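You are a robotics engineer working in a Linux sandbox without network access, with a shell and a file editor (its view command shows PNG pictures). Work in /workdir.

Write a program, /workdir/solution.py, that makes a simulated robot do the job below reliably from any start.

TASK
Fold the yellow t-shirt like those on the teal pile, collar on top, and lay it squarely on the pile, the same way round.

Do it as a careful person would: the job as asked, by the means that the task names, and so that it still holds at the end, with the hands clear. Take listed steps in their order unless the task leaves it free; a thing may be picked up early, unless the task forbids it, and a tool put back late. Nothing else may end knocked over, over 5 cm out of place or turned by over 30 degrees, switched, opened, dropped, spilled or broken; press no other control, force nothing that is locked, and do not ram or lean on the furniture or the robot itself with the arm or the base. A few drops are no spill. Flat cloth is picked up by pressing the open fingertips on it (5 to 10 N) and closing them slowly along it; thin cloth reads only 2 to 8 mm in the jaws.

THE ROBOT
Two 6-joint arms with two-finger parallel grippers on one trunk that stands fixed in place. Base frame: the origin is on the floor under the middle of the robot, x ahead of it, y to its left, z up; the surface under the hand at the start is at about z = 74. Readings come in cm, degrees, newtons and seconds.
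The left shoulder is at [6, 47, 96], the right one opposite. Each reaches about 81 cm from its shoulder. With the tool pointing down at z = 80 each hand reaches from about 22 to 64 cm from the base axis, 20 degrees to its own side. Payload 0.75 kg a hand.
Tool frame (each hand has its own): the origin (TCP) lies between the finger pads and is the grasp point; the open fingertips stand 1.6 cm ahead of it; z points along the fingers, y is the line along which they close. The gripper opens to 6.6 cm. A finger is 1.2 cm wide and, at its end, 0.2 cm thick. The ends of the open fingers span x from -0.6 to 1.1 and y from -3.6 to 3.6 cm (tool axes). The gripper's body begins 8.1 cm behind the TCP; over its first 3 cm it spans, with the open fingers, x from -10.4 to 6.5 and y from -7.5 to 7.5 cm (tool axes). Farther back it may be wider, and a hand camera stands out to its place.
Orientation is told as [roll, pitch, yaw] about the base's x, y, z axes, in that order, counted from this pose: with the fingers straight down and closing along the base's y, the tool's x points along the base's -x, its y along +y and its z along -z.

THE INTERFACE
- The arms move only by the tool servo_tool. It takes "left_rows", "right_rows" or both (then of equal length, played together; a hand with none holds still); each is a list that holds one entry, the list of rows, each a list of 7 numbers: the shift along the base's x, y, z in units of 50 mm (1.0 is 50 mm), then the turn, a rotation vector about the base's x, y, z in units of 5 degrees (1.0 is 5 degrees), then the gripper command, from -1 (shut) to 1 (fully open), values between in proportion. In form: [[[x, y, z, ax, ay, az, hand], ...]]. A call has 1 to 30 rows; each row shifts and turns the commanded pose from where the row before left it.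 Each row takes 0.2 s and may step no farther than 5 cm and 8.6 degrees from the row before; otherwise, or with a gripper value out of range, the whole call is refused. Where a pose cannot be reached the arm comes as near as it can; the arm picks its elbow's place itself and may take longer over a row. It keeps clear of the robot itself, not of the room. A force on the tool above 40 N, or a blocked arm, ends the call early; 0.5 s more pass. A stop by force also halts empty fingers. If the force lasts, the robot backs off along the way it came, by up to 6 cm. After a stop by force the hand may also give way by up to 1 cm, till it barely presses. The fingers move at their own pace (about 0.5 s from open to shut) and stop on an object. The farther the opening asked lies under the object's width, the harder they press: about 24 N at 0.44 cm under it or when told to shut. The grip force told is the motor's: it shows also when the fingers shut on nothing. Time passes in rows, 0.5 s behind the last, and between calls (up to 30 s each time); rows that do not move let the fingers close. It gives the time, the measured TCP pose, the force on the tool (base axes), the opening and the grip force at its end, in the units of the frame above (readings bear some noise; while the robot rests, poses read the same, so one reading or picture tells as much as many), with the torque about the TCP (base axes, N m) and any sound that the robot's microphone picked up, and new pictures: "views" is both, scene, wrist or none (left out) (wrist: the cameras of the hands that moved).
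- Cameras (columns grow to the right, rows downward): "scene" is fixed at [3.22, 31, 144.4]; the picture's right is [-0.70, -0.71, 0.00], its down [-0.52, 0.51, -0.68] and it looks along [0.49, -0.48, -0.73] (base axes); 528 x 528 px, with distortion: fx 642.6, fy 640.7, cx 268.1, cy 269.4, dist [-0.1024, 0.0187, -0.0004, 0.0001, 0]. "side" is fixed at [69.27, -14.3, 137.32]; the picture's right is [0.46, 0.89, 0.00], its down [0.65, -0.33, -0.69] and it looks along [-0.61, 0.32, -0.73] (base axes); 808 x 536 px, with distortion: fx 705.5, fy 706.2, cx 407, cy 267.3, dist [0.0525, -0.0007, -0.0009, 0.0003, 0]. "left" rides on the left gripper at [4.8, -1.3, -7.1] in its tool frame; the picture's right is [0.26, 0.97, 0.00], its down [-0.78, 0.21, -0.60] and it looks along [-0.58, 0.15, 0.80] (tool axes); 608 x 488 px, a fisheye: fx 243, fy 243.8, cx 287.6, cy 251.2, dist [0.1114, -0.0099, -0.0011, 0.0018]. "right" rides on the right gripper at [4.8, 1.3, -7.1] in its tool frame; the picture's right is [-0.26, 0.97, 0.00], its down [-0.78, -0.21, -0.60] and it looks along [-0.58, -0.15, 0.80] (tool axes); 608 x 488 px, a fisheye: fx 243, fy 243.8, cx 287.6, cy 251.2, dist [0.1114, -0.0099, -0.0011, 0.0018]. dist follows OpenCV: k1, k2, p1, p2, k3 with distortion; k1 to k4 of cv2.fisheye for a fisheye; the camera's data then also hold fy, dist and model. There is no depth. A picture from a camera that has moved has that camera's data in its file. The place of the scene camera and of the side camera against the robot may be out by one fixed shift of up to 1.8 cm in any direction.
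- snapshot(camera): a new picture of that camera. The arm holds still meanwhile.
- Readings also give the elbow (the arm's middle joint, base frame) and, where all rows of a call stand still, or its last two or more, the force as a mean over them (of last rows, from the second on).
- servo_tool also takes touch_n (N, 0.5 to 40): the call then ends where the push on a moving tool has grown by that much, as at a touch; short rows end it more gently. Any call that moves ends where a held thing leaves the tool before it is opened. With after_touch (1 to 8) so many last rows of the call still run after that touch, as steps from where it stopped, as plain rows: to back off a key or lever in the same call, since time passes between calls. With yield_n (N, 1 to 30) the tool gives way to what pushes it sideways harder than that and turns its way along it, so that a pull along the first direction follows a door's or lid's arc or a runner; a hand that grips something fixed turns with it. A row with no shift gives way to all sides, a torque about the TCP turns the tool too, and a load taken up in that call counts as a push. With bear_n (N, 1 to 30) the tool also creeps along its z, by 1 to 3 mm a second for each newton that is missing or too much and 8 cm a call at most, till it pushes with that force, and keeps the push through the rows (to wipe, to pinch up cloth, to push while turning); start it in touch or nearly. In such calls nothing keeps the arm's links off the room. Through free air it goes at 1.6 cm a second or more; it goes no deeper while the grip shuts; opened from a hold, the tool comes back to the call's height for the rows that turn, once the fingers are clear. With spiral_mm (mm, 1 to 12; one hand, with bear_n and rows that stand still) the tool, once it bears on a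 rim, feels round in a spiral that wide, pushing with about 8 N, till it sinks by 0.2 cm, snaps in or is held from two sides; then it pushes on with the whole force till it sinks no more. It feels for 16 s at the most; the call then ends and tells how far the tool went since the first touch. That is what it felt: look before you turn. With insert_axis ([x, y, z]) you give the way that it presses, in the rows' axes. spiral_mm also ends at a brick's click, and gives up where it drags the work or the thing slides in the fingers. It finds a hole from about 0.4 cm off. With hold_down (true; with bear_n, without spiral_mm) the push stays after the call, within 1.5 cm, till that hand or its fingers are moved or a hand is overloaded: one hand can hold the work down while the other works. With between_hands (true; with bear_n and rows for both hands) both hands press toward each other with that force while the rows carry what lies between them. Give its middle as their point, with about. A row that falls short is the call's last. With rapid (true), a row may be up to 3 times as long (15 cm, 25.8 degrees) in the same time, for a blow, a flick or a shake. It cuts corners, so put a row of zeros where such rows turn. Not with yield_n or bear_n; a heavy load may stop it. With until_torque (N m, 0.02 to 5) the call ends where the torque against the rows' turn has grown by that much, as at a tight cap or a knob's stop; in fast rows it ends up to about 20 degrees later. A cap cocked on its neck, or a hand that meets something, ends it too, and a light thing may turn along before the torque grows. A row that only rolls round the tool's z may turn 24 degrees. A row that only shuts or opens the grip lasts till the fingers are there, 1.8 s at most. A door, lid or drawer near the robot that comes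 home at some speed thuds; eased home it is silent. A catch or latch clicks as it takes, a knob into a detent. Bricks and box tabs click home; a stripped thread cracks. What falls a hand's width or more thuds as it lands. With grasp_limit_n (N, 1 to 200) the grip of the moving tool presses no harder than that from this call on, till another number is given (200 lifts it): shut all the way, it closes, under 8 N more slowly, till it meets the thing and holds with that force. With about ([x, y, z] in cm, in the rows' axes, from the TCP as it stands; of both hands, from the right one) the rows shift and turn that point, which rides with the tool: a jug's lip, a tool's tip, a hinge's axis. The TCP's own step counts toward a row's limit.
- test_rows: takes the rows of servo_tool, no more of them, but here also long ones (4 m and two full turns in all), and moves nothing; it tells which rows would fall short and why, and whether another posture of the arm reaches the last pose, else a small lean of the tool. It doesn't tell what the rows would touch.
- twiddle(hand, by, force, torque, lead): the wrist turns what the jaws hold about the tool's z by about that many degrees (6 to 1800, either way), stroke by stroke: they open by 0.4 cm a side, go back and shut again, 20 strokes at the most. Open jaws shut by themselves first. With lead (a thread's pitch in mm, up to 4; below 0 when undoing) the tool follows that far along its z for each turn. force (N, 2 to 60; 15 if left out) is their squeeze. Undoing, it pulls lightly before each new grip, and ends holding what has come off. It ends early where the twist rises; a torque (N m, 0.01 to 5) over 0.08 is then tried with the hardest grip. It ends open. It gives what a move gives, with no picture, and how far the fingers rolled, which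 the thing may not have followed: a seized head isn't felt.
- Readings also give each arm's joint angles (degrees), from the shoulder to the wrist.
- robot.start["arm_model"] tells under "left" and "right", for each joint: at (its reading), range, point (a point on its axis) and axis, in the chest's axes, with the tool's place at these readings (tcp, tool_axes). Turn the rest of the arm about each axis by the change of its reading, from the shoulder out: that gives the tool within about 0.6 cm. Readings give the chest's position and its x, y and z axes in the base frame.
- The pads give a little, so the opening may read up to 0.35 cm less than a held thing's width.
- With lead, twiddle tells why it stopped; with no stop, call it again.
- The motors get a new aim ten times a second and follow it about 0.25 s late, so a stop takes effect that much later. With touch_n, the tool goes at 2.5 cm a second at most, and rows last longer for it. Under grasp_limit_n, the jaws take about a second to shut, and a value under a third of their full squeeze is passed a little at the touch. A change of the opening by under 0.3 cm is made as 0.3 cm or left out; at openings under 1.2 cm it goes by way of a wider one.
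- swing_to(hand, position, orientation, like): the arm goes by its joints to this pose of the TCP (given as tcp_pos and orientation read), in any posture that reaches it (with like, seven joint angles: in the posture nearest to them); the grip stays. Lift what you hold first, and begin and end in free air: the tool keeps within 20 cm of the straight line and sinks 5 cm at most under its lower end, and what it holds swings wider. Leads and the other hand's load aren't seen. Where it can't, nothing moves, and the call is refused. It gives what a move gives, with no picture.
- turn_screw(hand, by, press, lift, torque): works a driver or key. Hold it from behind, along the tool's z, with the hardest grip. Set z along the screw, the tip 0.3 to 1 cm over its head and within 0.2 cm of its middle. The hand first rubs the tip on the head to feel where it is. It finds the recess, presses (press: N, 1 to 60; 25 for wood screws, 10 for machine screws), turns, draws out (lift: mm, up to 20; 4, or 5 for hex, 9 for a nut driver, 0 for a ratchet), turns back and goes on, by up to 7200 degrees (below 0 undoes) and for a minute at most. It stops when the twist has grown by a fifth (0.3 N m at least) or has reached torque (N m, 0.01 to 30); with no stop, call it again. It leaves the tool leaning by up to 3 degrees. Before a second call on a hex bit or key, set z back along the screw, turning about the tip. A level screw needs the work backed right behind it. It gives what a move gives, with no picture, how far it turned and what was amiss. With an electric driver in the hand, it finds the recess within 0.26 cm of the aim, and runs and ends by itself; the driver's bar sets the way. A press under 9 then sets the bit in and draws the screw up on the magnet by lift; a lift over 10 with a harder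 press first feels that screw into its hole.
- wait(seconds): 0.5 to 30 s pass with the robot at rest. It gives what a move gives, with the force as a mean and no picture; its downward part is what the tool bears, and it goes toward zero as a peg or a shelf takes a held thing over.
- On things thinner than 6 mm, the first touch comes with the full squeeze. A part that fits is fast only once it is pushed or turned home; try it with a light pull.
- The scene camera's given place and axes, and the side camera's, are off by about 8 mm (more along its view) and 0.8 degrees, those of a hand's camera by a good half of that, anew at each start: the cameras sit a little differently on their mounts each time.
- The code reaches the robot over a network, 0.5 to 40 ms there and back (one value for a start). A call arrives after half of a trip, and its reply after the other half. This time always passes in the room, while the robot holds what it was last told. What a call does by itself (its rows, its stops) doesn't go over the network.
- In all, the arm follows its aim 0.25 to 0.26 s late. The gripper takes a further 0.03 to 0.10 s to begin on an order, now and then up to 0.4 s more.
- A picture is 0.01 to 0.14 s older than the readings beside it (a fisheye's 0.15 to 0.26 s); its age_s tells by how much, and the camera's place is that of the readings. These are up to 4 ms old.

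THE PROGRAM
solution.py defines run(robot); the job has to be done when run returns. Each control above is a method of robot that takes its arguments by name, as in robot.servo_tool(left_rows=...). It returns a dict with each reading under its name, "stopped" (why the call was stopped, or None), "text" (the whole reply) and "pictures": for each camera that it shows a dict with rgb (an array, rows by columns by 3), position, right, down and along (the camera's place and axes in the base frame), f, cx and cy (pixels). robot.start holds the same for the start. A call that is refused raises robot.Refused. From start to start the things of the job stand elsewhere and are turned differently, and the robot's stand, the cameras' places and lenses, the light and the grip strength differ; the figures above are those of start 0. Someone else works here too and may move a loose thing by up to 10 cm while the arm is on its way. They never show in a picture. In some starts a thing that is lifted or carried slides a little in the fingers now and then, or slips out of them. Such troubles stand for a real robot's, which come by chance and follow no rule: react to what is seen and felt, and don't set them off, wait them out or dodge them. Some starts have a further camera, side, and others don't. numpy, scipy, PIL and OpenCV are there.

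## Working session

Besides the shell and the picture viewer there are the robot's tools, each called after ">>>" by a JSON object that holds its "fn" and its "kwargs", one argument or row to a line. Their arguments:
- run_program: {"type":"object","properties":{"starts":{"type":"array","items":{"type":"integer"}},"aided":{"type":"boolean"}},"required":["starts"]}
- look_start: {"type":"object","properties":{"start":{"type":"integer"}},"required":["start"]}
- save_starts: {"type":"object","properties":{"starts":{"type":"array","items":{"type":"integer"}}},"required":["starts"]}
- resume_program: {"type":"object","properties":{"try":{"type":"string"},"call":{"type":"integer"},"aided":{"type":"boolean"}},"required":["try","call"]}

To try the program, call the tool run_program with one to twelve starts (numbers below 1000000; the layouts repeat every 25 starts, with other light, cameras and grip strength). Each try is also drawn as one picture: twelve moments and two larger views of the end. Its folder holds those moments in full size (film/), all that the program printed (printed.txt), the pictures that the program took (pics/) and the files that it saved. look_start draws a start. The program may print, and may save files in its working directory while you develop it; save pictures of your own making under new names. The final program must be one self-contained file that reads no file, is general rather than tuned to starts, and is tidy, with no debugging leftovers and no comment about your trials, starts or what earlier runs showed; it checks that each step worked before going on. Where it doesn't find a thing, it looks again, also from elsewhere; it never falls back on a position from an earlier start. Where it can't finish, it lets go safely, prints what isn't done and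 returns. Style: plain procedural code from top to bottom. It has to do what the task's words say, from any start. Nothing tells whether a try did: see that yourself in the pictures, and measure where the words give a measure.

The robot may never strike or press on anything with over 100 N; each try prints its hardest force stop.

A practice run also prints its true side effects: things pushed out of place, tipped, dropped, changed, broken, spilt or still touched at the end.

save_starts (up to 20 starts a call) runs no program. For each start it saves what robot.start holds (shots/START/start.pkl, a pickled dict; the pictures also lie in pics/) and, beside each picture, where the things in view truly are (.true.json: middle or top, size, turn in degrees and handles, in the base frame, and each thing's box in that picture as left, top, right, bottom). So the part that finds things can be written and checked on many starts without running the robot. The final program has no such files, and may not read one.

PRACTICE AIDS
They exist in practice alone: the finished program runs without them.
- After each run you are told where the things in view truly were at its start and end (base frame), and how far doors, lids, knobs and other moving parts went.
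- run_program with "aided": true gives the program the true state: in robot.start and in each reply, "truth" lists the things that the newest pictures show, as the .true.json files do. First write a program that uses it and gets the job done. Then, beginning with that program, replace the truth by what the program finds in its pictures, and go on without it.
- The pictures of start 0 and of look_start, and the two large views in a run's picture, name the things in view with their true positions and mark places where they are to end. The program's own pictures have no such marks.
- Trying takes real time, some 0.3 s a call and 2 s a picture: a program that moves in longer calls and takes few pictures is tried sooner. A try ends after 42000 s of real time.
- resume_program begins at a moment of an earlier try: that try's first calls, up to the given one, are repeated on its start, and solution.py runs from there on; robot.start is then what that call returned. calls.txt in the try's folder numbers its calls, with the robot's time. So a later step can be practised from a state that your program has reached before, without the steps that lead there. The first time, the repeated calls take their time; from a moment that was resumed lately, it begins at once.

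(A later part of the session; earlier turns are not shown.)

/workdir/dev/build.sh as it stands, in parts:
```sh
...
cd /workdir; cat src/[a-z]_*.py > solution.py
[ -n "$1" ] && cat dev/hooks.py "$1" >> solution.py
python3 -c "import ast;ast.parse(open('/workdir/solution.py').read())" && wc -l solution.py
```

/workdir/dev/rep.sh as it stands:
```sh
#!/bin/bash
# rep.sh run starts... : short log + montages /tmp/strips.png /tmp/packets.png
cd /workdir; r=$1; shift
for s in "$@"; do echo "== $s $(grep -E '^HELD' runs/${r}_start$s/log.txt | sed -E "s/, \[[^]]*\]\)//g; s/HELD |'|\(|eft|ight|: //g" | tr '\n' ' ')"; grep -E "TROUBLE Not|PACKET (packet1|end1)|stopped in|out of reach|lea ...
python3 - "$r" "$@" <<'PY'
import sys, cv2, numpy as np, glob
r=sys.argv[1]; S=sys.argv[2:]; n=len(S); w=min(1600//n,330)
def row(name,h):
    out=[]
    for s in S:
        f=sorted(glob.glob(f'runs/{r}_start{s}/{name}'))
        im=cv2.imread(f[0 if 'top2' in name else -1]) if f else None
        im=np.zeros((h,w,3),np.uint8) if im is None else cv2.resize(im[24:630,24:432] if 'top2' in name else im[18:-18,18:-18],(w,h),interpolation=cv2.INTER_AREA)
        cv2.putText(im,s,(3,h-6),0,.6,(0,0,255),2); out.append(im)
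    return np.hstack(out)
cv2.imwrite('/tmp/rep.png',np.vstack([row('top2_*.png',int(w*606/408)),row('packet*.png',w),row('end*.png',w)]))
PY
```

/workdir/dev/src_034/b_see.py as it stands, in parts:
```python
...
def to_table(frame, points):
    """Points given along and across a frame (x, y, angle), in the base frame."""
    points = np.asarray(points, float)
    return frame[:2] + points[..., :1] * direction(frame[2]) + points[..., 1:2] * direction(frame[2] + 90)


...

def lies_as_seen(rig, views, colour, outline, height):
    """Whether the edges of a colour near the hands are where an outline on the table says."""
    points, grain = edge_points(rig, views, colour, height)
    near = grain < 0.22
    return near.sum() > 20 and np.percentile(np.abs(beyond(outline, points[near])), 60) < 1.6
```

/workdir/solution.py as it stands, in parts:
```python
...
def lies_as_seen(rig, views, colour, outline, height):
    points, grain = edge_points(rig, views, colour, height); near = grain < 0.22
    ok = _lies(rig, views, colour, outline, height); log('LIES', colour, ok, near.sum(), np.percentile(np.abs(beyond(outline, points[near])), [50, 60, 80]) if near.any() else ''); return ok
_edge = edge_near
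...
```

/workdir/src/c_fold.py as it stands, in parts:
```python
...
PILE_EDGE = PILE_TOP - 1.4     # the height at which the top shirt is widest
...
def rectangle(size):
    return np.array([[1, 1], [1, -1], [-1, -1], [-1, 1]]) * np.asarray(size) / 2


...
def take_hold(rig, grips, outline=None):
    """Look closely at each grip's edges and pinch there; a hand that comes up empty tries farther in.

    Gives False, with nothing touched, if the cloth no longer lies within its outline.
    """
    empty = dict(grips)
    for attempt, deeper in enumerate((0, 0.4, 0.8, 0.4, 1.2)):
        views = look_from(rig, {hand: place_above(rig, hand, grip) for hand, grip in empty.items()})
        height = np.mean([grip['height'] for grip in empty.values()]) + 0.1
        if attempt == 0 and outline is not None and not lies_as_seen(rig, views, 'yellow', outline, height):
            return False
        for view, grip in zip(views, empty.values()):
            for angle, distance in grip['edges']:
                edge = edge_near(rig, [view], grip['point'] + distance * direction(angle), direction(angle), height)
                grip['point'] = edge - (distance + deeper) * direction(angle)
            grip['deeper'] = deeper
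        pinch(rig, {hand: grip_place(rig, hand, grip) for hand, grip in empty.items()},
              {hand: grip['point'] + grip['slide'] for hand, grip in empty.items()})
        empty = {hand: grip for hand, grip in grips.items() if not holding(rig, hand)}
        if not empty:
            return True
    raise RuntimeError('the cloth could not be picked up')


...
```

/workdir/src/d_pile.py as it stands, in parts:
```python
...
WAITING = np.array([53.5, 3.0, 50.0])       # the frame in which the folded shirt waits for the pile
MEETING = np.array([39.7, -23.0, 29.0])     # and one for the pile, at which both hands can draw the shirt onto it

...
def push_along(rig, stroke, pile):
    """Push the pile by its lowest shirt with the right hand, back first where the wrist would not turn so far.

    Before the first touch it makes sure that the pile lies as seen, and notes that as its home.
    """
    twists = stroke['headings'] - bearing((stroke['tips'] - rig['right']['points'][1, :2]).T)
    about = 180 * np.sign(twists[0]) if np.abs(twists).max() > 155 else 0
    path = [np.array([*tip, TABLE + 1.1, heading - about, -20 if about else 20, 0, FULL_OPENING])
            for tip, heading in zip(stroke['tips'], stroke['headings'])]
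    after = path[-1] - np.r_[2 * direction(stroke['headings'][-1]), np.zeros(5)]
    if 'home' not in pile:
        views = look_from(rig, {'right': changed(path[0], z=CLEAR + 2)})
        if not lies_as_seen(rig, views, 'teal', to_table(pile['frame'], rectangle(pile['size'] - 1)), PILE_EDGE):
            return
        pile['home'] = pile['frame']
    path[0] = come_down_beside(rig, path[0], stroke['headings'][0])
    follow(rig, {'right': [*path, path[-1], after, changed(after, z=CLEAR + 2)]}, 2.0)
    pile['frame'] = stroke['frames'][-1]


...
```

```bash
cd /workdir && for s in 029_start104 029_start124 029_start121 031_start113; do echo == $s; grep -E "^STROKE|^PILE|TEXT|PACKET (packet2|end)" runs/$s/log.txt | sed -E "s/array|np.float64|'|[{}()]//g; s/ +/ /g; s/size.*//" | cut -c1-150; done
```

```text
== 029_start104
PILE frame: [ 36.11, -30.74, -7.53], 
 TEXT 59 4 None left hand out of reach, approached as far as the arm can: row 4 row 4: the arm would meet the other arm; short by 1.2 cm and 0.0 degre
PACKET packet2 frame: [52.77, 2.71, 49.3 ], 
PILE frame: [ 36.09, -30.81, -7.54], 
STROKE [ 36.09 -30.81 -7.54] [ 36.53 -18.06 3.57] 0.11 [ 35.48 -43.22] 82
PILE frame: [ 36.57, -17.82, 8.26], 
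STROKE [ 36.57 -17.82 8.26] [ 38.45 -23.29 29.79] 0.48 [30.49 -6.19] -82
PILE frame: [ 38.44, -23.11, 29.15], 
PACKET end1 frame: [ 38.84, -24.36, 26.66], 
STROKE [ 38.44 -23.11 29.15] [ 40.66 -31.27 1.29] 0.43 [ 35.75 -10.43] -61
PACKET end2 frame: [ 40.12, -32.26, -3.57], 
STROKE [ 40.4 -30.98 -1.08] [ 36.15 -30.68 -7. ] 0.23 [ 54.77 -32.88] 179
PACKET end3 frame: [ 34.24, -31.85, -2.15], 
STROKE [ 34.49 -30.56 0.34] [ 34.79 -48.17 1.62] 0.01 [ 34.33 -18.17] -90
PACKET end4 frame: [ 34.75, -49.34, -3.59], 
STROKE [ 35.03 -48.05 -1.1 ] [ 36.25 -30.84 -7. ] 0.04 [ 34.39 -60.43] 89
PACKET end5 frame: [ 35.32, -31.37, -5.7 ], 
== 029_start124
PILE frame: [ 34.7 , -33.72, -28.14], 
 TEXT 80 8 None left hand out of reach, approached as far as the arm can: row 8 row 8: the arm would meet the other arm; short by 1.6 cm and 0.0 degre
PACKET packet2 frame: [53.44, 2.9 , 52.09], 
PILE frame: [ 34.73, -33.65, -27.78], 
STROKE [ 34.73 -33.65 -27.78] [ 36.62 -18.54 13.52] 0.34 [ 31.67 -46.13] 62
PILE frame: [ 37.27, -18.41, 17.28], 
STROKE [ 37.27 -18.41 17.28] [ 39.11 -22.78 28.38] 0.3 [30.95 -7.32] -73
PILE frame: [ 38.96, -22.5 , 26.85], 
PACKET end1 frame: [ 39.4 , -23.03, 24.8 ], 
STROKE [ 38.96 -22.5 26.85] [ 36.02 -23.62 15.02] 0.62 [ 53.84 -19.9 ] 207
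PACKET end2 frame: [ 35.26, -24.93, 17.64], 
STROKE [ 34.88 -24.35 19.69] [ 34.37 -33.68 -26.01] 0.62 [ 35.95 -10.73] -70
PACKET end3 frame: [ 33.96, -34.18, -28.28], 
== 029_start121
PILE frame: [ 36.25, -42.28, 10.71], 
PACKET packet2 frame: [53.1 , 2.64, 53.3 ], 
PILE frame: [ 36.28, -42.28, 10.8 ], 
STROKE [ 36.28 -42.28 10.8 ] [ 38.37 -32.57 -35.11] 0.59 [ 33.4 -55.34] 101
PILE frame: [ 38.43, -31.41, -30.36], 
STROKE [ 38.43 -31.41 -30.36] [ 38.61 -22.71 27.99] 0.85 [ 38.01 -45.41] 60
PILE frame: [ 39.2 , -21.29, 23.86], 
PACKET end1 frame: [ 40.12, -21.99, 18.22], 
STROKE [ 39.2 -21.29 23.86] [ 45.22 -40.44 11.05] 0.08 [34.91 -9.75] -66
PACKET end2 frame: [ 45.55, -41.06, 4.2 ], 
STROKE [ 44.83 -40.16 9.84] [ 36.19 -41.81 11.77] 0.04 [ 58.89 -37.46] 190
PACKET end3 frame: [ 35.13, -42.95, 9.6 ], 
STROKE [ 34.33 -42.12 15.24] [ 35.69 -50.19 3.94] 0.18 [ 32.66 -29.84] -75
PACKET end4 frame: [ 36.36, -51.3 , -2.78], 
STROKE [ 35.75 -50.32 2.86] [ 35.98 -45.74 -8.5 ] 0.33 [ 33.47 -62.74] 93
PACKET end5 frame: [ 36.37, -46.33, -10.51], 
STROKE [ 35.9 -45.27 -4.87] [ 35.76 -42.1 9.79] 0.61 [ 40.24 -57.98] 85
PACKET end6 frame: [ 36.46, -42.41, 6.48], 
== 031_start113
PILE frame: [ 35.98, -35.33, -18.39], 
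PACKET packet2 frame: [53.42, 2.64, 50.47], 
PILE frame: [ 35.98, -35.32, -18.64], 
STROKE [ 35.98 -35.32 -18.64] [ 36.45 -18.25 15.49] 0.26 [ 34.25 -47.68] 71
PILE frame: [ 35.96, -35.24, -18.59], 
STROKE [ 35.96 -35.24 -18.59] [ 36.04 -17.64 18.08] 0.27 [ 34.33 -47.63] 71
PILE frame: [ 36.79, -17.82, 22.65], 
STROKE [ 36.79 -17.82 22.65] [ 39.26 -22.89 29.16] 0.15 [30.82 -7.02] -67
PILE frame: [ 39.08, -22.89, 28.09], 
PACKET end1 frame: [ 38.41, -23.38, 26.7 ], 
STROKE [ 39.08 -22.89 28.09] [ 39.95 -36.72 -20.96] 0.45 [ 36.87 -10.18] -62
PACKET end2 frame: [ 38.71, -36.67, -23.27], 
STROKE [ 39.52 -36.88 -21.89] [ 35.86 -35.52 -18.98] 0.13 [ 54.51 -41.96] 158
PACKET end3 frame: [ 35.38, -35.55, -18.47], 
```

```bash
cd /workdir && sed -i 's/MEETING = np.array(\[39.7,/MEETING = np.array([39.2,/' src/d_pile.py; grep -H "LIES teal" runs/029*/log.txt runs/031*/log.txt | sed 's/runs.//; s/.log.txt//'; grep -h "LIES yellow" runs/029*/log.txt runs/031*/log.txt | awk '{gsub(/[][]/," "); print $3, $4, $6}' | sort -k3 -n | tail -8;  grep -h "LIES yellow" runs/029*/log.txt runs/031*/log.txt | awk '{gsub(/[][]/," "); print $3, $4, $6}' | sort -k2 -n | head -4
```

```text
031_start100:LIES teal False 77 [1.69 1.82 2.08]
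031_start100:LIES teal True 88 [0.51 0.6  1.9 ]
031_start102:LIES teal True 85 [0.8  0.9  1.38]
031_start105:LIES teal True 81 [0.41 0.55 1.45]
031_start106:LIES teal True 143 [0.27 0.35 0.54]
031_start107:LIES teal False 78 [0.81 1.78 2.23]
031_start107:LIES teal True 64 [0.51 1.21 2.16]
031_start108:LIES teal True 244 [0.26 0.31 0.41]
031_start111:LIES teal False 125 [0.89 1.69 2.06]
031_start111:LIES teal True 118 [0.41 0.8  2.12]
031_start113:LIES teal False 70 [1.21 1.63 1.84]
031_start113:LIES teal True 90 [0.72 0.85 1.99]
031_start114:LIES teal True 85 [1.26 1.39 1.65]
031_start116:LIES teal True 98 [0.9  0.98 1.24]
031_start123:LIES teal True 79 [0.85 1.25 1.97]
True 156 0.69
True 137 1.
False 109 2.51
False 173 3.86
False 179 5.19
False 163 5.46
False 154 5.54
False 169 5.55
True 86 0.37
True 90 0.32
True 92 0.42
True 92 0.49
```

```bash
cd /workdir && grep -H "LIES yellow False" runs/02[6-9]*/log.txt runs/03*/log.txt | sed 's/runs.//; s/.log.txt//'; python3 - <<'EOF'
def sub(path, old, new):
    s = open(path).read(); assert s.count(old) == 1, (path, old, s.count(old)); open(path, 'w').write(s.replace(old, new))
sub('src/b_see.py', "def lies_as_seen(rig, views, colour, outline, height):", "def lies_as_seen(rig, views, colour, outline, height, leeway):")
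sub('src/b_see.py', "points[near])), 60) < 1.6", "points[near])), 60) < leeway")
sub('src/c_fold.py', "outline, height):\n            return False", "outline, height, 1.6):\n            return False")
sub('src/d_pile.py', "        if not lies_as_seen(rig, views, 'teal', to_table(pile['frame'], rectangle(pile['size'] - 1)), PILE_EDGE):", "        if not lies_as_seen(rig, views, 'teal', to_table(pile['frame'], rectangle(pile['size'] - 1)), PILE_EDGE, 2.6):")
sub('dev/hooks.py', "def lies_as_seen(rig, views, colour, outline, height):", "def lies_as_seen(rig, views, colour, outline, height, leeway):")
sub('dev/hooks.py', "_lies(rig, views, colour, outline, height);", "_lies(rig, views, colour, outline, height, leeway);")
EOF
dev/build.sh; python3 dev/lint.py x | grep -v "^unused"; dev/build.sh dev/e17.py
```

```text
029_start117:LIES yellow False 109 [0.34 2.51 7.23]
031_start109:LIES yellow False 154 [4.33 5.54 6.35]
031_start109:LIES yellow False 179 [4.16 5.19 6.54]
031_start109:LIES yellow False 169 [4.12 5.55 6.59]
031_start109:LIES yellow False 163 [4.15 5.46 6.33]
031_start113:LIES yellow False 173 [0.25 3.86 8.31]
1231 solution.py
never used ['ARMPIT', 'run']
long []
1354 solution.py
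```

>>> {"fn": "run_program", "kwargs": {
  "starts": [112,115,118,120,122,131,133,134,135,141,144,429],
  "aided": true
}}

```text
start 112: the program ran to its end; ended at 344 s after 235 calls; force stops 0; side effects: none; picture: runs/036_start112/film.png
truly, at the start (base frame, cm): yellow t-shirt middle [44.1, 8.5, 74.2], its own corners (two of the hem, then the upper outer ends) [[22.0, -9.4, 74.2], [20.0, 23.8, 74.2], [54.1, 34.4, 74.3], [57.0, -16.0, 74.3]], the middle of its top edge [64.4, 9.7, 74.2], 100% lying open; folded teal t-shirt middle [49.0, -35.8, 77.1], turned -105.0 degrees; folded teal t-shirt middle [49.7, -36.9, 75.0], turned -107.0 degrees
truly, at the end (base frame, cm): yellow t-shirt middle [47.3, -34.9, 79.3], its own corners (two of the hem, then the upper outer ends) [[59.6, -31.9, 79.7], [58.1, -37.9, 79.4], [48.4, -31.9, 78.6], [49.1, -39.9, 80.5]], the middle of its top edge [56.5, -37.0, 79.0], 28% lying open; folded teal t-shirt middle [49.7, -35.6, 77.1], turned -100.0 degrees; folded teal t-shirt middle [50.1, -36.1, 75.0], turned -99.0 degrees
The shirt is folded to 22.0 x 19.6 cm and lies on the pile, turned by 2 degrees, its edges within 1.2 cm of the pile's.

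start 115: the program ran to its end; ended at 344 s after 234 calls; force stops 0; side effects: none; picture: runs/036_start115/film.png
truly, at the start (base frame, cm): yellow t-shirt middle [42.1, -0.4, 74.2], its own corners (two of the hem, then the upper outer ends) [[20.0, -18.4, 74.2], [18.0, 14.9, 74.2], [52.1, 25.5, 74.3], [55.1, -24.9, 74.3]], the middle of its top edge [62.4, 0.8, 74.2], 100% lying open; folded teal t-shirt middle [36.6, -46.7, 77.1], turned -110.0 degrees
truly, at the end (base frame, cm): yellow t-shirt middle [33.7, -45.6, 79.2], its own corners (two of the hem, then the upper outer ends) [[44.2, -47.7, 79.5], [42.3, -60.5, 78.6], [36.3, -41.3, 79.7], [33.8, -48.3, 78.6]], the middle of its top edge [42.7, -48.5, 79.0], 31% lying open; folded teal t-shirt middle [35.6, -46.6, 77.1], turned -109.0 degrees; folded teal t-shirt middle [36.6, -46.8, 75.0], turned -110.0 degrees
The shirt is folded to 22.0 x 21.5 cm and lies on the pile, turned by 3 degrees, its edges within 2.1 cm of the pile's.

start 118: the program ran to its end; ended at 324 s after 215 calls; force stops 0; side effects: none; picture: runs/036_start118/film.png
truly, at the start (base frame, cm): yellow t-shirt middle [45.0, 8.8, 74.2], its own corners (two of the hem, then the upper outer ends) [[19.9, -4.8, 74.2], [24.2, 28.3, 74.2], [59.6, 32.4, 74.3], [53.2, -17.7, 74.3]], the middle of its top edge [65.1, 6.2, 74.2], 100% lying open; folded teal t-shirt middle [46.6, -31.8, 77.1], turned -108.0 degrees; folded teal t-shirt middle [47.2, -32.7, 75.0], turned -110.0 degrees; stand mixer middle [80.0, 63.0, 105.2], turned 90.0 degrees
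truly, at the end (base frame, cm): yellow t-shirt middle [44.5, -31.9, 79.3], its own corners (two of the hem, then the upper outer ends) [[56.7, -30.0, 79.3], [54.6, -37.6, 79.5], [44.7, -28.3, 78.6], [45.5, -37.3, 80.2]], the middle of its top edge [54.1, -34.7, 78.7], 29% lying open; folded teal t-shirt middle [45.5, -32.0, 77.1], turned -106.0 degrees; folded teal t-shirt middle [46.6, -32.7, 75.0], turned -106.0 degrees
The shirt is folded to 21.5 x 19.3 cm and lies on the pile, turned by 0 degrees, its edges within 1.7 cm of the pile's.

start 120: the program ran to its end; ended at 326 s after 214 calls; force stops 0; side effects: none; picture: runs/036_start120/film.png
truly, at the start (base frame, cm): yellow t-shirt middle [43.5, 4.5, 74.2], its own corners (two of the hem, then the upper outer ends) [[20.2, -11.9, 74.2], [20.5, 21.4, 74.2], [55.3, 29.6, 74.3], [54.7, -20.9, 74.3]], the middle of its top edge [63.8, 4.3, 74.2], 100% lying open
truly, at the end (base frame, cm): yellow t-shirt middle [49.4, -40.8, 79.2], its own corners (two of the hem, then the upper outer ends) [[59.0, -32.1, 79.9], [61.5, -39.1, 79.3], [47.6, -37.7, 79.3], [53.8, -44.5, 79.5]], the middle of its top edge [58.4, -37.4, 78.7], 29% lying open; folded teal t-shirt middle [51.4, -39.7, 77.1], turned -69.0 degrees; folded teal t-shirt middle [51.9, -39.5, 75.0], turned -71.0 degrees
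The shirt is folded to 22.0 x 19.1 cm and lies on the pile, turned by 1 degrees, its edges within 1.3 cm of the pile's.

start 122: the program ran to its end; ended at 321 s after 215 calls; force stops 0; side effects: none; picture: runs/036_start122/film.png
truly, at the start (base frame, cm): yellow t-shirt middle [42.6, 4.6, 74.2], its own corners (two of the hem, then the upper outer ends) [[18.1, -9.9, 74.2], [21.0, 23.3, 74.2], [56.3, 28.8, 74.3], [51.8, -21.5, 74.3]], the middle of its top edge [62.8, 2.8, 74.2], 100% lying open; folded teal t-shirt middle [38.7, -39.8, 77.1], turned -77.0 degrees
truly, at the end (base frame, cm): yellow t-shirt middle [36.4, -40.0, 79.2], its own corners (two of the hem, then the upper outer ends) [[46.3, -32.3, 79.1], [49.1, -41.9, 79.5], [37.7, -35.8, 78.9], [40.6, -43.3, 79.5]], the middle of its top edge [45.3, -37.8, 78.8], 29% lying open; folded teal t-shirt middle [38.1, -39.7, 77.1], turned -78.0 degrees; folded teal t-shirt middle [39.7, -38.6, 75.0], turned -79.0 degrees
The shirt is folded to 21.8 x 20.1 cm and lies on the pile, turned by 4 degrees, its edges within 1.5 cm of the pile's.

start 131: the program ran to its end; ended at 231 s after 182 calls; force stops 0; side effects: none; picture: runs/036_start131/film.png
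truly, at the start (base frame, cm): yellow t-shirt middle [43.5, 6.5, 74.2], its own corners (two of the hem, then the upper outer ends) [[20.5, -10.3, 74.2], [20.2, 22.9, 74.2], [54.8, 31.8, 74.3], [55.2, -18.6, 74.3]], the middle of its top edge [63.8, 6.7, 74.2], 100% lying open
truly, at the end (base frame, cm): yellow t-shirt middle [46.7, 1.4, 74.7], its own corners (two of the hem, then the upper outer ends) [[26.8, -8.3, 76.0], [26.3, -5.2, 75.1], [58.6, -1.5, 76.3], [54.3, 11.3, 75.1]], the middle of its top edge [65.6, 8.0, 74.2], 51% lying open; folded teal t-shirt middle [50.3, -36.5, 77.1], turned -104.0 degrees; folded teal t-shirt middle [51.0, -37.7, 75.0], turned -107.0 degrees
Not done: folding the shirt onto the pile, since the cloth could not be picked up.

start 133: the program ran to its end; ended at 341 s after 229 calls; force stops 0; side effects: none; picture: runs/036_start133/film.png
truly, at the start (base frame, cm): yellow t-shirt middle [42.7, 8.5, 74.2], its own corners (two of the hem, then the upper outer ends) [[21.0, -10.1, 74.2], [18.2, 23.1, 74.2], [52.0, 34.6, 74.3], [56.2, -15.7, 74.3]], the middle of its top edge [62.9, 10.1, 74.2], 100% lying open; folded teal t-shirt middle [43.1, -33.2, 77.1], turned -97.0 degrees; folded teal t-shirt middle [43.9, -34.7, 75.0], turned -100.0 degrees
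truly, at the end (base frame, cm): yellow t-shirt middle [41.1, -32.8, 79.3], its own corners (two of the hem, then the upper outer ends) [[52.4, -29.6, 79.1], [52.2, -37.3, 79.2], [42.4, -28.4, 79.0], [42.2, -37.1, 79.4]], the middle of its top edge [50.9, -33.1, 79.1], 29% lying open; folded teal t-shirt middle [42.9, -33.5, 77.1], turned -97.0 degrees; folded teal t-shirt middle [44.5, -34.7, 75.0], turned -97.0 degrees
The shirt is folded to 21.3 x 19.3 cm and lies on the pile, turned by 4 degrees, its edges within 1.4 cm of the pile's.

start 134: the program ran to its end; ended at 313 s after 214 calls; force stops 0; side effects: none; picture: runs/036_start134/film.png
truly, at the start (base frame, cm): yellow t-shirt middle [43.0, 3.5, 74.2], its own corners (two of the hem, then the upper outer ends) [[18.3, -10.8, 74.2], [21.6, 22.4, 74.2], [56.9, 27.5, 74.3], [52.0, -22.7, 74.3]], the middle of its top edge [63.2, 1.6, 74.2], 100% lying open
truly, at the end (base frame, cm): yellow t-shirt middle [44.8, -41.4, 79.2], its own corners (two of the hem, then the upper outer ends) [[52.5, -31.8, 79.0], [56.4, -39.0, 79.3], [44.2, -36.8, 79.6], [49.8, -43.3, 79.6]], the middle of its top edge [53.5, -36.5, 78.7], 28% lying open; folded teal t-shirt middle [46.6, -40.8, 77.1], turned -62.0 degrees; folded teal t-shirt middle [47.3, -40.6, 75.0], turned -63.0 degrees
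The shirt is folded to 21.1 x 19.3 cm and lies on the pile, turned by 2 degrees, its edges within 1.9 cm of the pile's.

start 135: the program ran to its end; ended at 364 s after 242 calls; force stops 1, the hardest at 40 N; side effects: child tee is still touched; picture: runs/036_start135/film.png
truly, at the start (base frame, cm): yellow t-shirt middle [42.5, -1.2, 74.2], its own corners (two of the hem, then the upper outer ends) [[19.5, -18.0, 74.2], [19.2, 15.3, 74.2], [53.8, 24.1, 74.3], [54.2, -26.3, 74.3]], the middle of its top edge [62.8, -1.1, 74.2], 100% lying open; folded teal t-shirt middle [29.7, -39.9, 77.1], turned -88.0 degrees; folded teal t-shirt middle [30.9, -40.6, 75.0], turned -90.0 degrees
truly, at the end (base frame, cm): yellow t-shirt middle [27.9, -39.5, 79.3], its own corners (two of the hem, then the upper outer ends) [[39.2, -35.4, 79.8], [38.8, -42.4, 78.9], [29.0, -33.8, 79.6], [27.9, -41.4, 78.6]], the middle of its top edge [37.3, -38.1, 79.4], 28% lying open; folded teal t-shirt middle [30.1, -39.8, 77.1], turned -89.0 degrees; folded teal t-shirt middle [32.1, -39.6, 75.0], turned -89.0 degrees
The shirt is folded to 21.8 x 19.4 cm and lies on the pile, turned by 5 degrees, its edges within 1.7 cm of the pile's.

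start 141: the program ran to its end; ended at 319 s after 201 calls; force stops 0; side effects: none; picture: runs/036_start141/film.png
truly, at the start (base frame, cm): yellow t-shirt middle [45.9, 5.4, 74.2], its own corners (two of the hem, then the upper outer ends) [[22.6, -11.1, 74.2], [22.9, 22.2, 74.2], [57.6, 30.5, 74.3], [57.2, -19.9, 74.3]], the middle of its top edge [66.2, 5.3, 74.2], 100% lying open; folded teal t-shirt middle [41.7, -33.2, 77.1], turned -110.0 degrees; folded teal t-shirt middle [42.3, -34.0, 75.0], turned -112.0 degrees
truly, at the end (base frame, cm): yellow t-shirt middle [39.3, -32.2, 79.2], its own corners (two of the hem, then the upper outer ends) [[51.4, -30.1, 79.5], [48.7, -39.9, 79.2], [41.6, -28.9, 78.9], [40.5, -37.5, 79.6]], the middle of its top edge [49.1, -34.3, 78.8], 28% lying open; folded teal t-shirt middle [41.2, -32.6, 77.1], turned -108.0 degrees; folded teal t-shirt middle [42.2, -33.2, 75.0], turned -109.0 degrees
The shirt is folded to 21.4 x 19.6 cm and lies on the pile, turned by 0 degrees, its edges within 1.7 cm of the pile's.

start 144: the program ran to its end; ended at 345 s after 225 calls; force stops 0; side effects: none; picture: runs/036_start144/film.png
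truly, at the start (base frame, cm): yellow t-shirt middle [43.1, 13.5, 74.2], its own corners (two of the hem, then the upper outer ends) [[21.9, -5.6, 74.2], [18.3, 27.5, 74.2], [51.7, 39.8, 74.3], [57.3, -10.4, 74.3]], the middle of its top edge [63.3, 15.7, 74.2], 100% lying open; folded teal t-shirt middle [35.7, -31.8, 77.1], turned -55.0 degrees; folded teal t-shirt middle [36.9, -32.2, 75.0], turned -58.0 degrees
truly, at the end (base frame, cm): yellow t-shirt middle [33.4, -32.5, 79.4], its own corners (two of the hem, then the upper outer ends) [[41.6, -25.3, 79.1], [44.5, -28.1, 79.0], [31.4, -32.3, 78.7], [38.0, -34.4, 80.4]], the middle of its top edge [40.7, -27.0, 79.2], 29% lying open; folded teal t-shirt middle [35.9, -31.2, 77.1], turned -54.0 degrees; folded teal t-shirt middle [36.2, -31.3, 75.0], turned -55.0 degrees
The shirt is folded to 22.4 x 19.7 cm and lies on the pile, turned by 0 degrees, its edges within 1.6 cm of the pile's.

start 429: the program ran to its end; ended at 312 s after 212 calls; force stops 0; side effects: none; picture: runs/036_start429/film.png
truly, at the start (base frame, cm): yellow t-shirt middle [42.1, 5.8, 74.2], its own corners (two of the hem, then the upper outer ends) [[18.8, -10.7, 74.2], [19.1, 22.6, 74.2], [53.8, 30.9, 74.3], [53.4, -19.5, 74.3]], the middle of its top edge [62.4, 5.6, 74.2], 100% lying open; folded teal t-shirt middle [35.4, -31.5, 77.1], turned -99.0 degrees; folded teal t-shirt middle [36.3, -33.0, 75.0], turned -101.0 degrees
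truly, at the end (base frame, cm): yellow t-shirt middle [33.9, -31.2, 79.2], its own corners (two of the hem, then the upper outer ends) [[44.7, -27.2, 79.2], [44.7, -36.4, 79.1], [35.7, -28.2, 78.7], [36.1, -33.2, 79.0]], the middle of its top edge [44.2, -31.5, 78.8], 29% lying open; folded teal t-shirt middle [35.5, -31.6, 77.1], turned -92.0 degrees; folded teal t-shirt middle [36.5, -31.7, 75.0], turned -92.0 degrees
The shirt is folded to 21.1 x 21.2 cm and lies on the pile, turned by 0 degrees, its edges within 1.9 cm of the pile's.
```

```bash
cd /workdir && rm -rf dev/src_036 && cp -r src dev/src_036; dev/rep.sh 036 112 115 118 120 122 131; cp /tmp/rep.png /tmp/rep1.png; dev/rep.sh 036 133 134 135 141 144 429
```

```text
== 112 {r0.42, l0.24} {l0.42, r0.0} {r0.34} {l0.34, r0.29} {l0.22, r0.56} 
PACKET packet1 frame: [ 32.27, -2.89, 179.71], size: [20.92, 19.71], miss: 0.82
PACKET end1 frame: [ 38.51, -23.67, 36.46], size: [22.03, 19.56], miss: 0.55 rel [-1.14 -0.27] 2.4
== 115 {l0.24, r0.0} {r0.31} {r0.31, l0.21} {l0.29, r0.29} {l0.35, r0.37} 
PACKET packet1 frame: [ 31.99, 4.13, 175.48], size: [21.29, 19.92], miss: 1.26
 TEXT 195 2 None left hand out of reach, approached as far as the arm can: row 2 row 2: the arm would meet the other arm; short by 1.6 cm and 0.0 degr
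PACKET end1 frame: [ 38.64, -23.61, 34.97], size: [22.02, 21.47], miss: 1.09 rel [-0.92 -0.29] 3.1
== 118 {r0.4, l0.21} {l0.25, r0.23} {l0.32, r0.3} {l0.38, r0.34} 
PACKET packet1 frame: [ 31.69, -3.93, 177.56], size: [20.67, 20.04], miss: 0.46
PACKET end1 frame: [ 39.82, -23.24, 33.13], size: [21.46, 19.26], miss: 0.50 rel [-0.96 -0.42] 0.5
== 120 {r0.43, l0.2} {l0.33, r0.17} {l0.3, r0.46} {l0.2, r0.3} 
PACKET packet1 frame: [ 32.02, -4.25, 175.37], size: [21.1 , 19.45], miss: 0.62
PACKET end1 frame: [ 37.55, -24.37, 33.9 ], size: [22.04, 19.06], miss: 0.66 rel [-1.05 -0.54] 1.3
== 122 {r0.41, l0.23} {l0.26, r0.2} {l0.26, r0.32} {l0.46, r0.49} 
PACKET packet1 frame: [ 32.17, -3.81, 177.94], size: [21.12, 20.22], miss: 0.68
PACKET end1 frame: [ 37.8 , -22.68, 31.25], size: [21.81, 20.14], miss: 0.72 rel [-0.64 0.21] 3.7
== 131 {r0.3, l0.16} {l0.29, r0.24} {l0.26, r0.0} {r0.0} {r0.0} {r0.0} {r0.0} 
 TEXT 86 2 None right hand out of reach, approached as far as the arm can: row 2 row 2: joint 2 at its end 1 is at the shoulder; short by 0.5 cm and 0
 TEXT 100 1 None right hand out of reach, approached as far as the arm can: row 1 row 1: joint 2 at its end 1 is at the shoulder; short by 0.2 cm and 
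 TEXT 114 1 None right hand out of reach, approached as far as the arm can: row 1 row 1: joint 2 at its end 1 is at the shoulder; short by 0.2 cm and 
TROUBLE Not done: folding the shirt onto the pile, since the cloth could not be picked up.
 TEXT 180 27 None right hand out of reach, approached as far as the arm can: row 27 row 27: the arm is stretched; short by 1.3 cm and 8.0 degrees
== 133 {r0.33, l0.17} {l0.33, r0.2} {l0.3, r0.35} {l0.2, r0.3} 
PACKET packet1 frame: [ 32.52, -3.29, 183.7 ], size: [20.67, 19.89], miss: 0.79
PACKET end1 frame: [ 37.39, -23.77, 35.67], size: [21.3 , 19.28], miss: 0.58 rel [-0.69 0.29] 4.4
== 134 {r0.32, l0.18} {l0.29, r0.25} {l0.32, r0.29} {l0.43, r0.43} 
PACKET packet1 frame: [ 31.63, -4.02, 178.08], size: [20.67, 20.77], miss: 0.73
PACKET end1 frame: [ 36.79, -23.84, 34.11], size: [21.1 , 19.34], miss: 0.69 rel [-1.18 0.32] 1.5
== 135 {l0.42, r0.19} {r0.44, l0.32} {l0.25, r0.29} {l0.48, r0.48} 
PACKET packet1 frame: [ 31.6 , 3.05, 180.38], size: [20.83, 20.43], miss: 1.03
 TEXT 160 17 stopped in row 17 right hand: the force on the tool passed its limit at 40 N the readings are from after the stop; the commanded pose is 
 TEXT 203 2 None left hand out of reach, approached as far as the arm can: row 2 row 2: the arm would meet the other arm; short by 1.1 cm and 0.0 degr
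PACKET end1 frame: [ 38.59, -22.64, 34.78], size: [21.8 , 19.43], miss: 0.78 rel [-0.3 0.5] 4.5
== 141 {r0.3, l0.25} {l0.28, r0.18} {l0.35, r0.25} {l0.48, r0.39} 
PACKET packet1 frame: [ 32.13, -3.35, 179.5 ], size: [20.8 , 19.21], miss: 0.66
PACKET end1 frame: [ 38.93, -23.26, 33.53], size: [21.42, 19.6 ], miss: 0.49 rel [-0.93 -0.15] 0.3
== 144 {r0.32, l0.29} {l0.25, r0.21} {l0.29, r0.27} {l0.68, r0.44} 
PACKET packet1 frame: [ 31.39, -3.1 , 176.02], size: [21.31, 20.82], miss: 0.86
PACKET end1 frame: [ 37.21, -23.65, 32.77], size: [22.43, 19.75], miss: 0.91 rel [-1.22 0.29] 0.2
== 429 {r0.23, l0.23} {l0.38, r0.2} {l0.38, r0.29} {l0.38, r0.41} 
PACKET packet1 frame: [ 32.69, -3.33, 179.26], size: [20.73, 20.21], miss: 1.03
 TEXT 173 2 None left hand out of reach, approached as far as the arm can: row 2 row 2: the arm would meet the other arm; short by 1.9 cm and 1.0 degr
PACKET end1 frame: [ 37.57, -22.48, 27.79], size: [21.06, 21.17], miss: 0.71 rel [-1.04 0.38] 0.5
```

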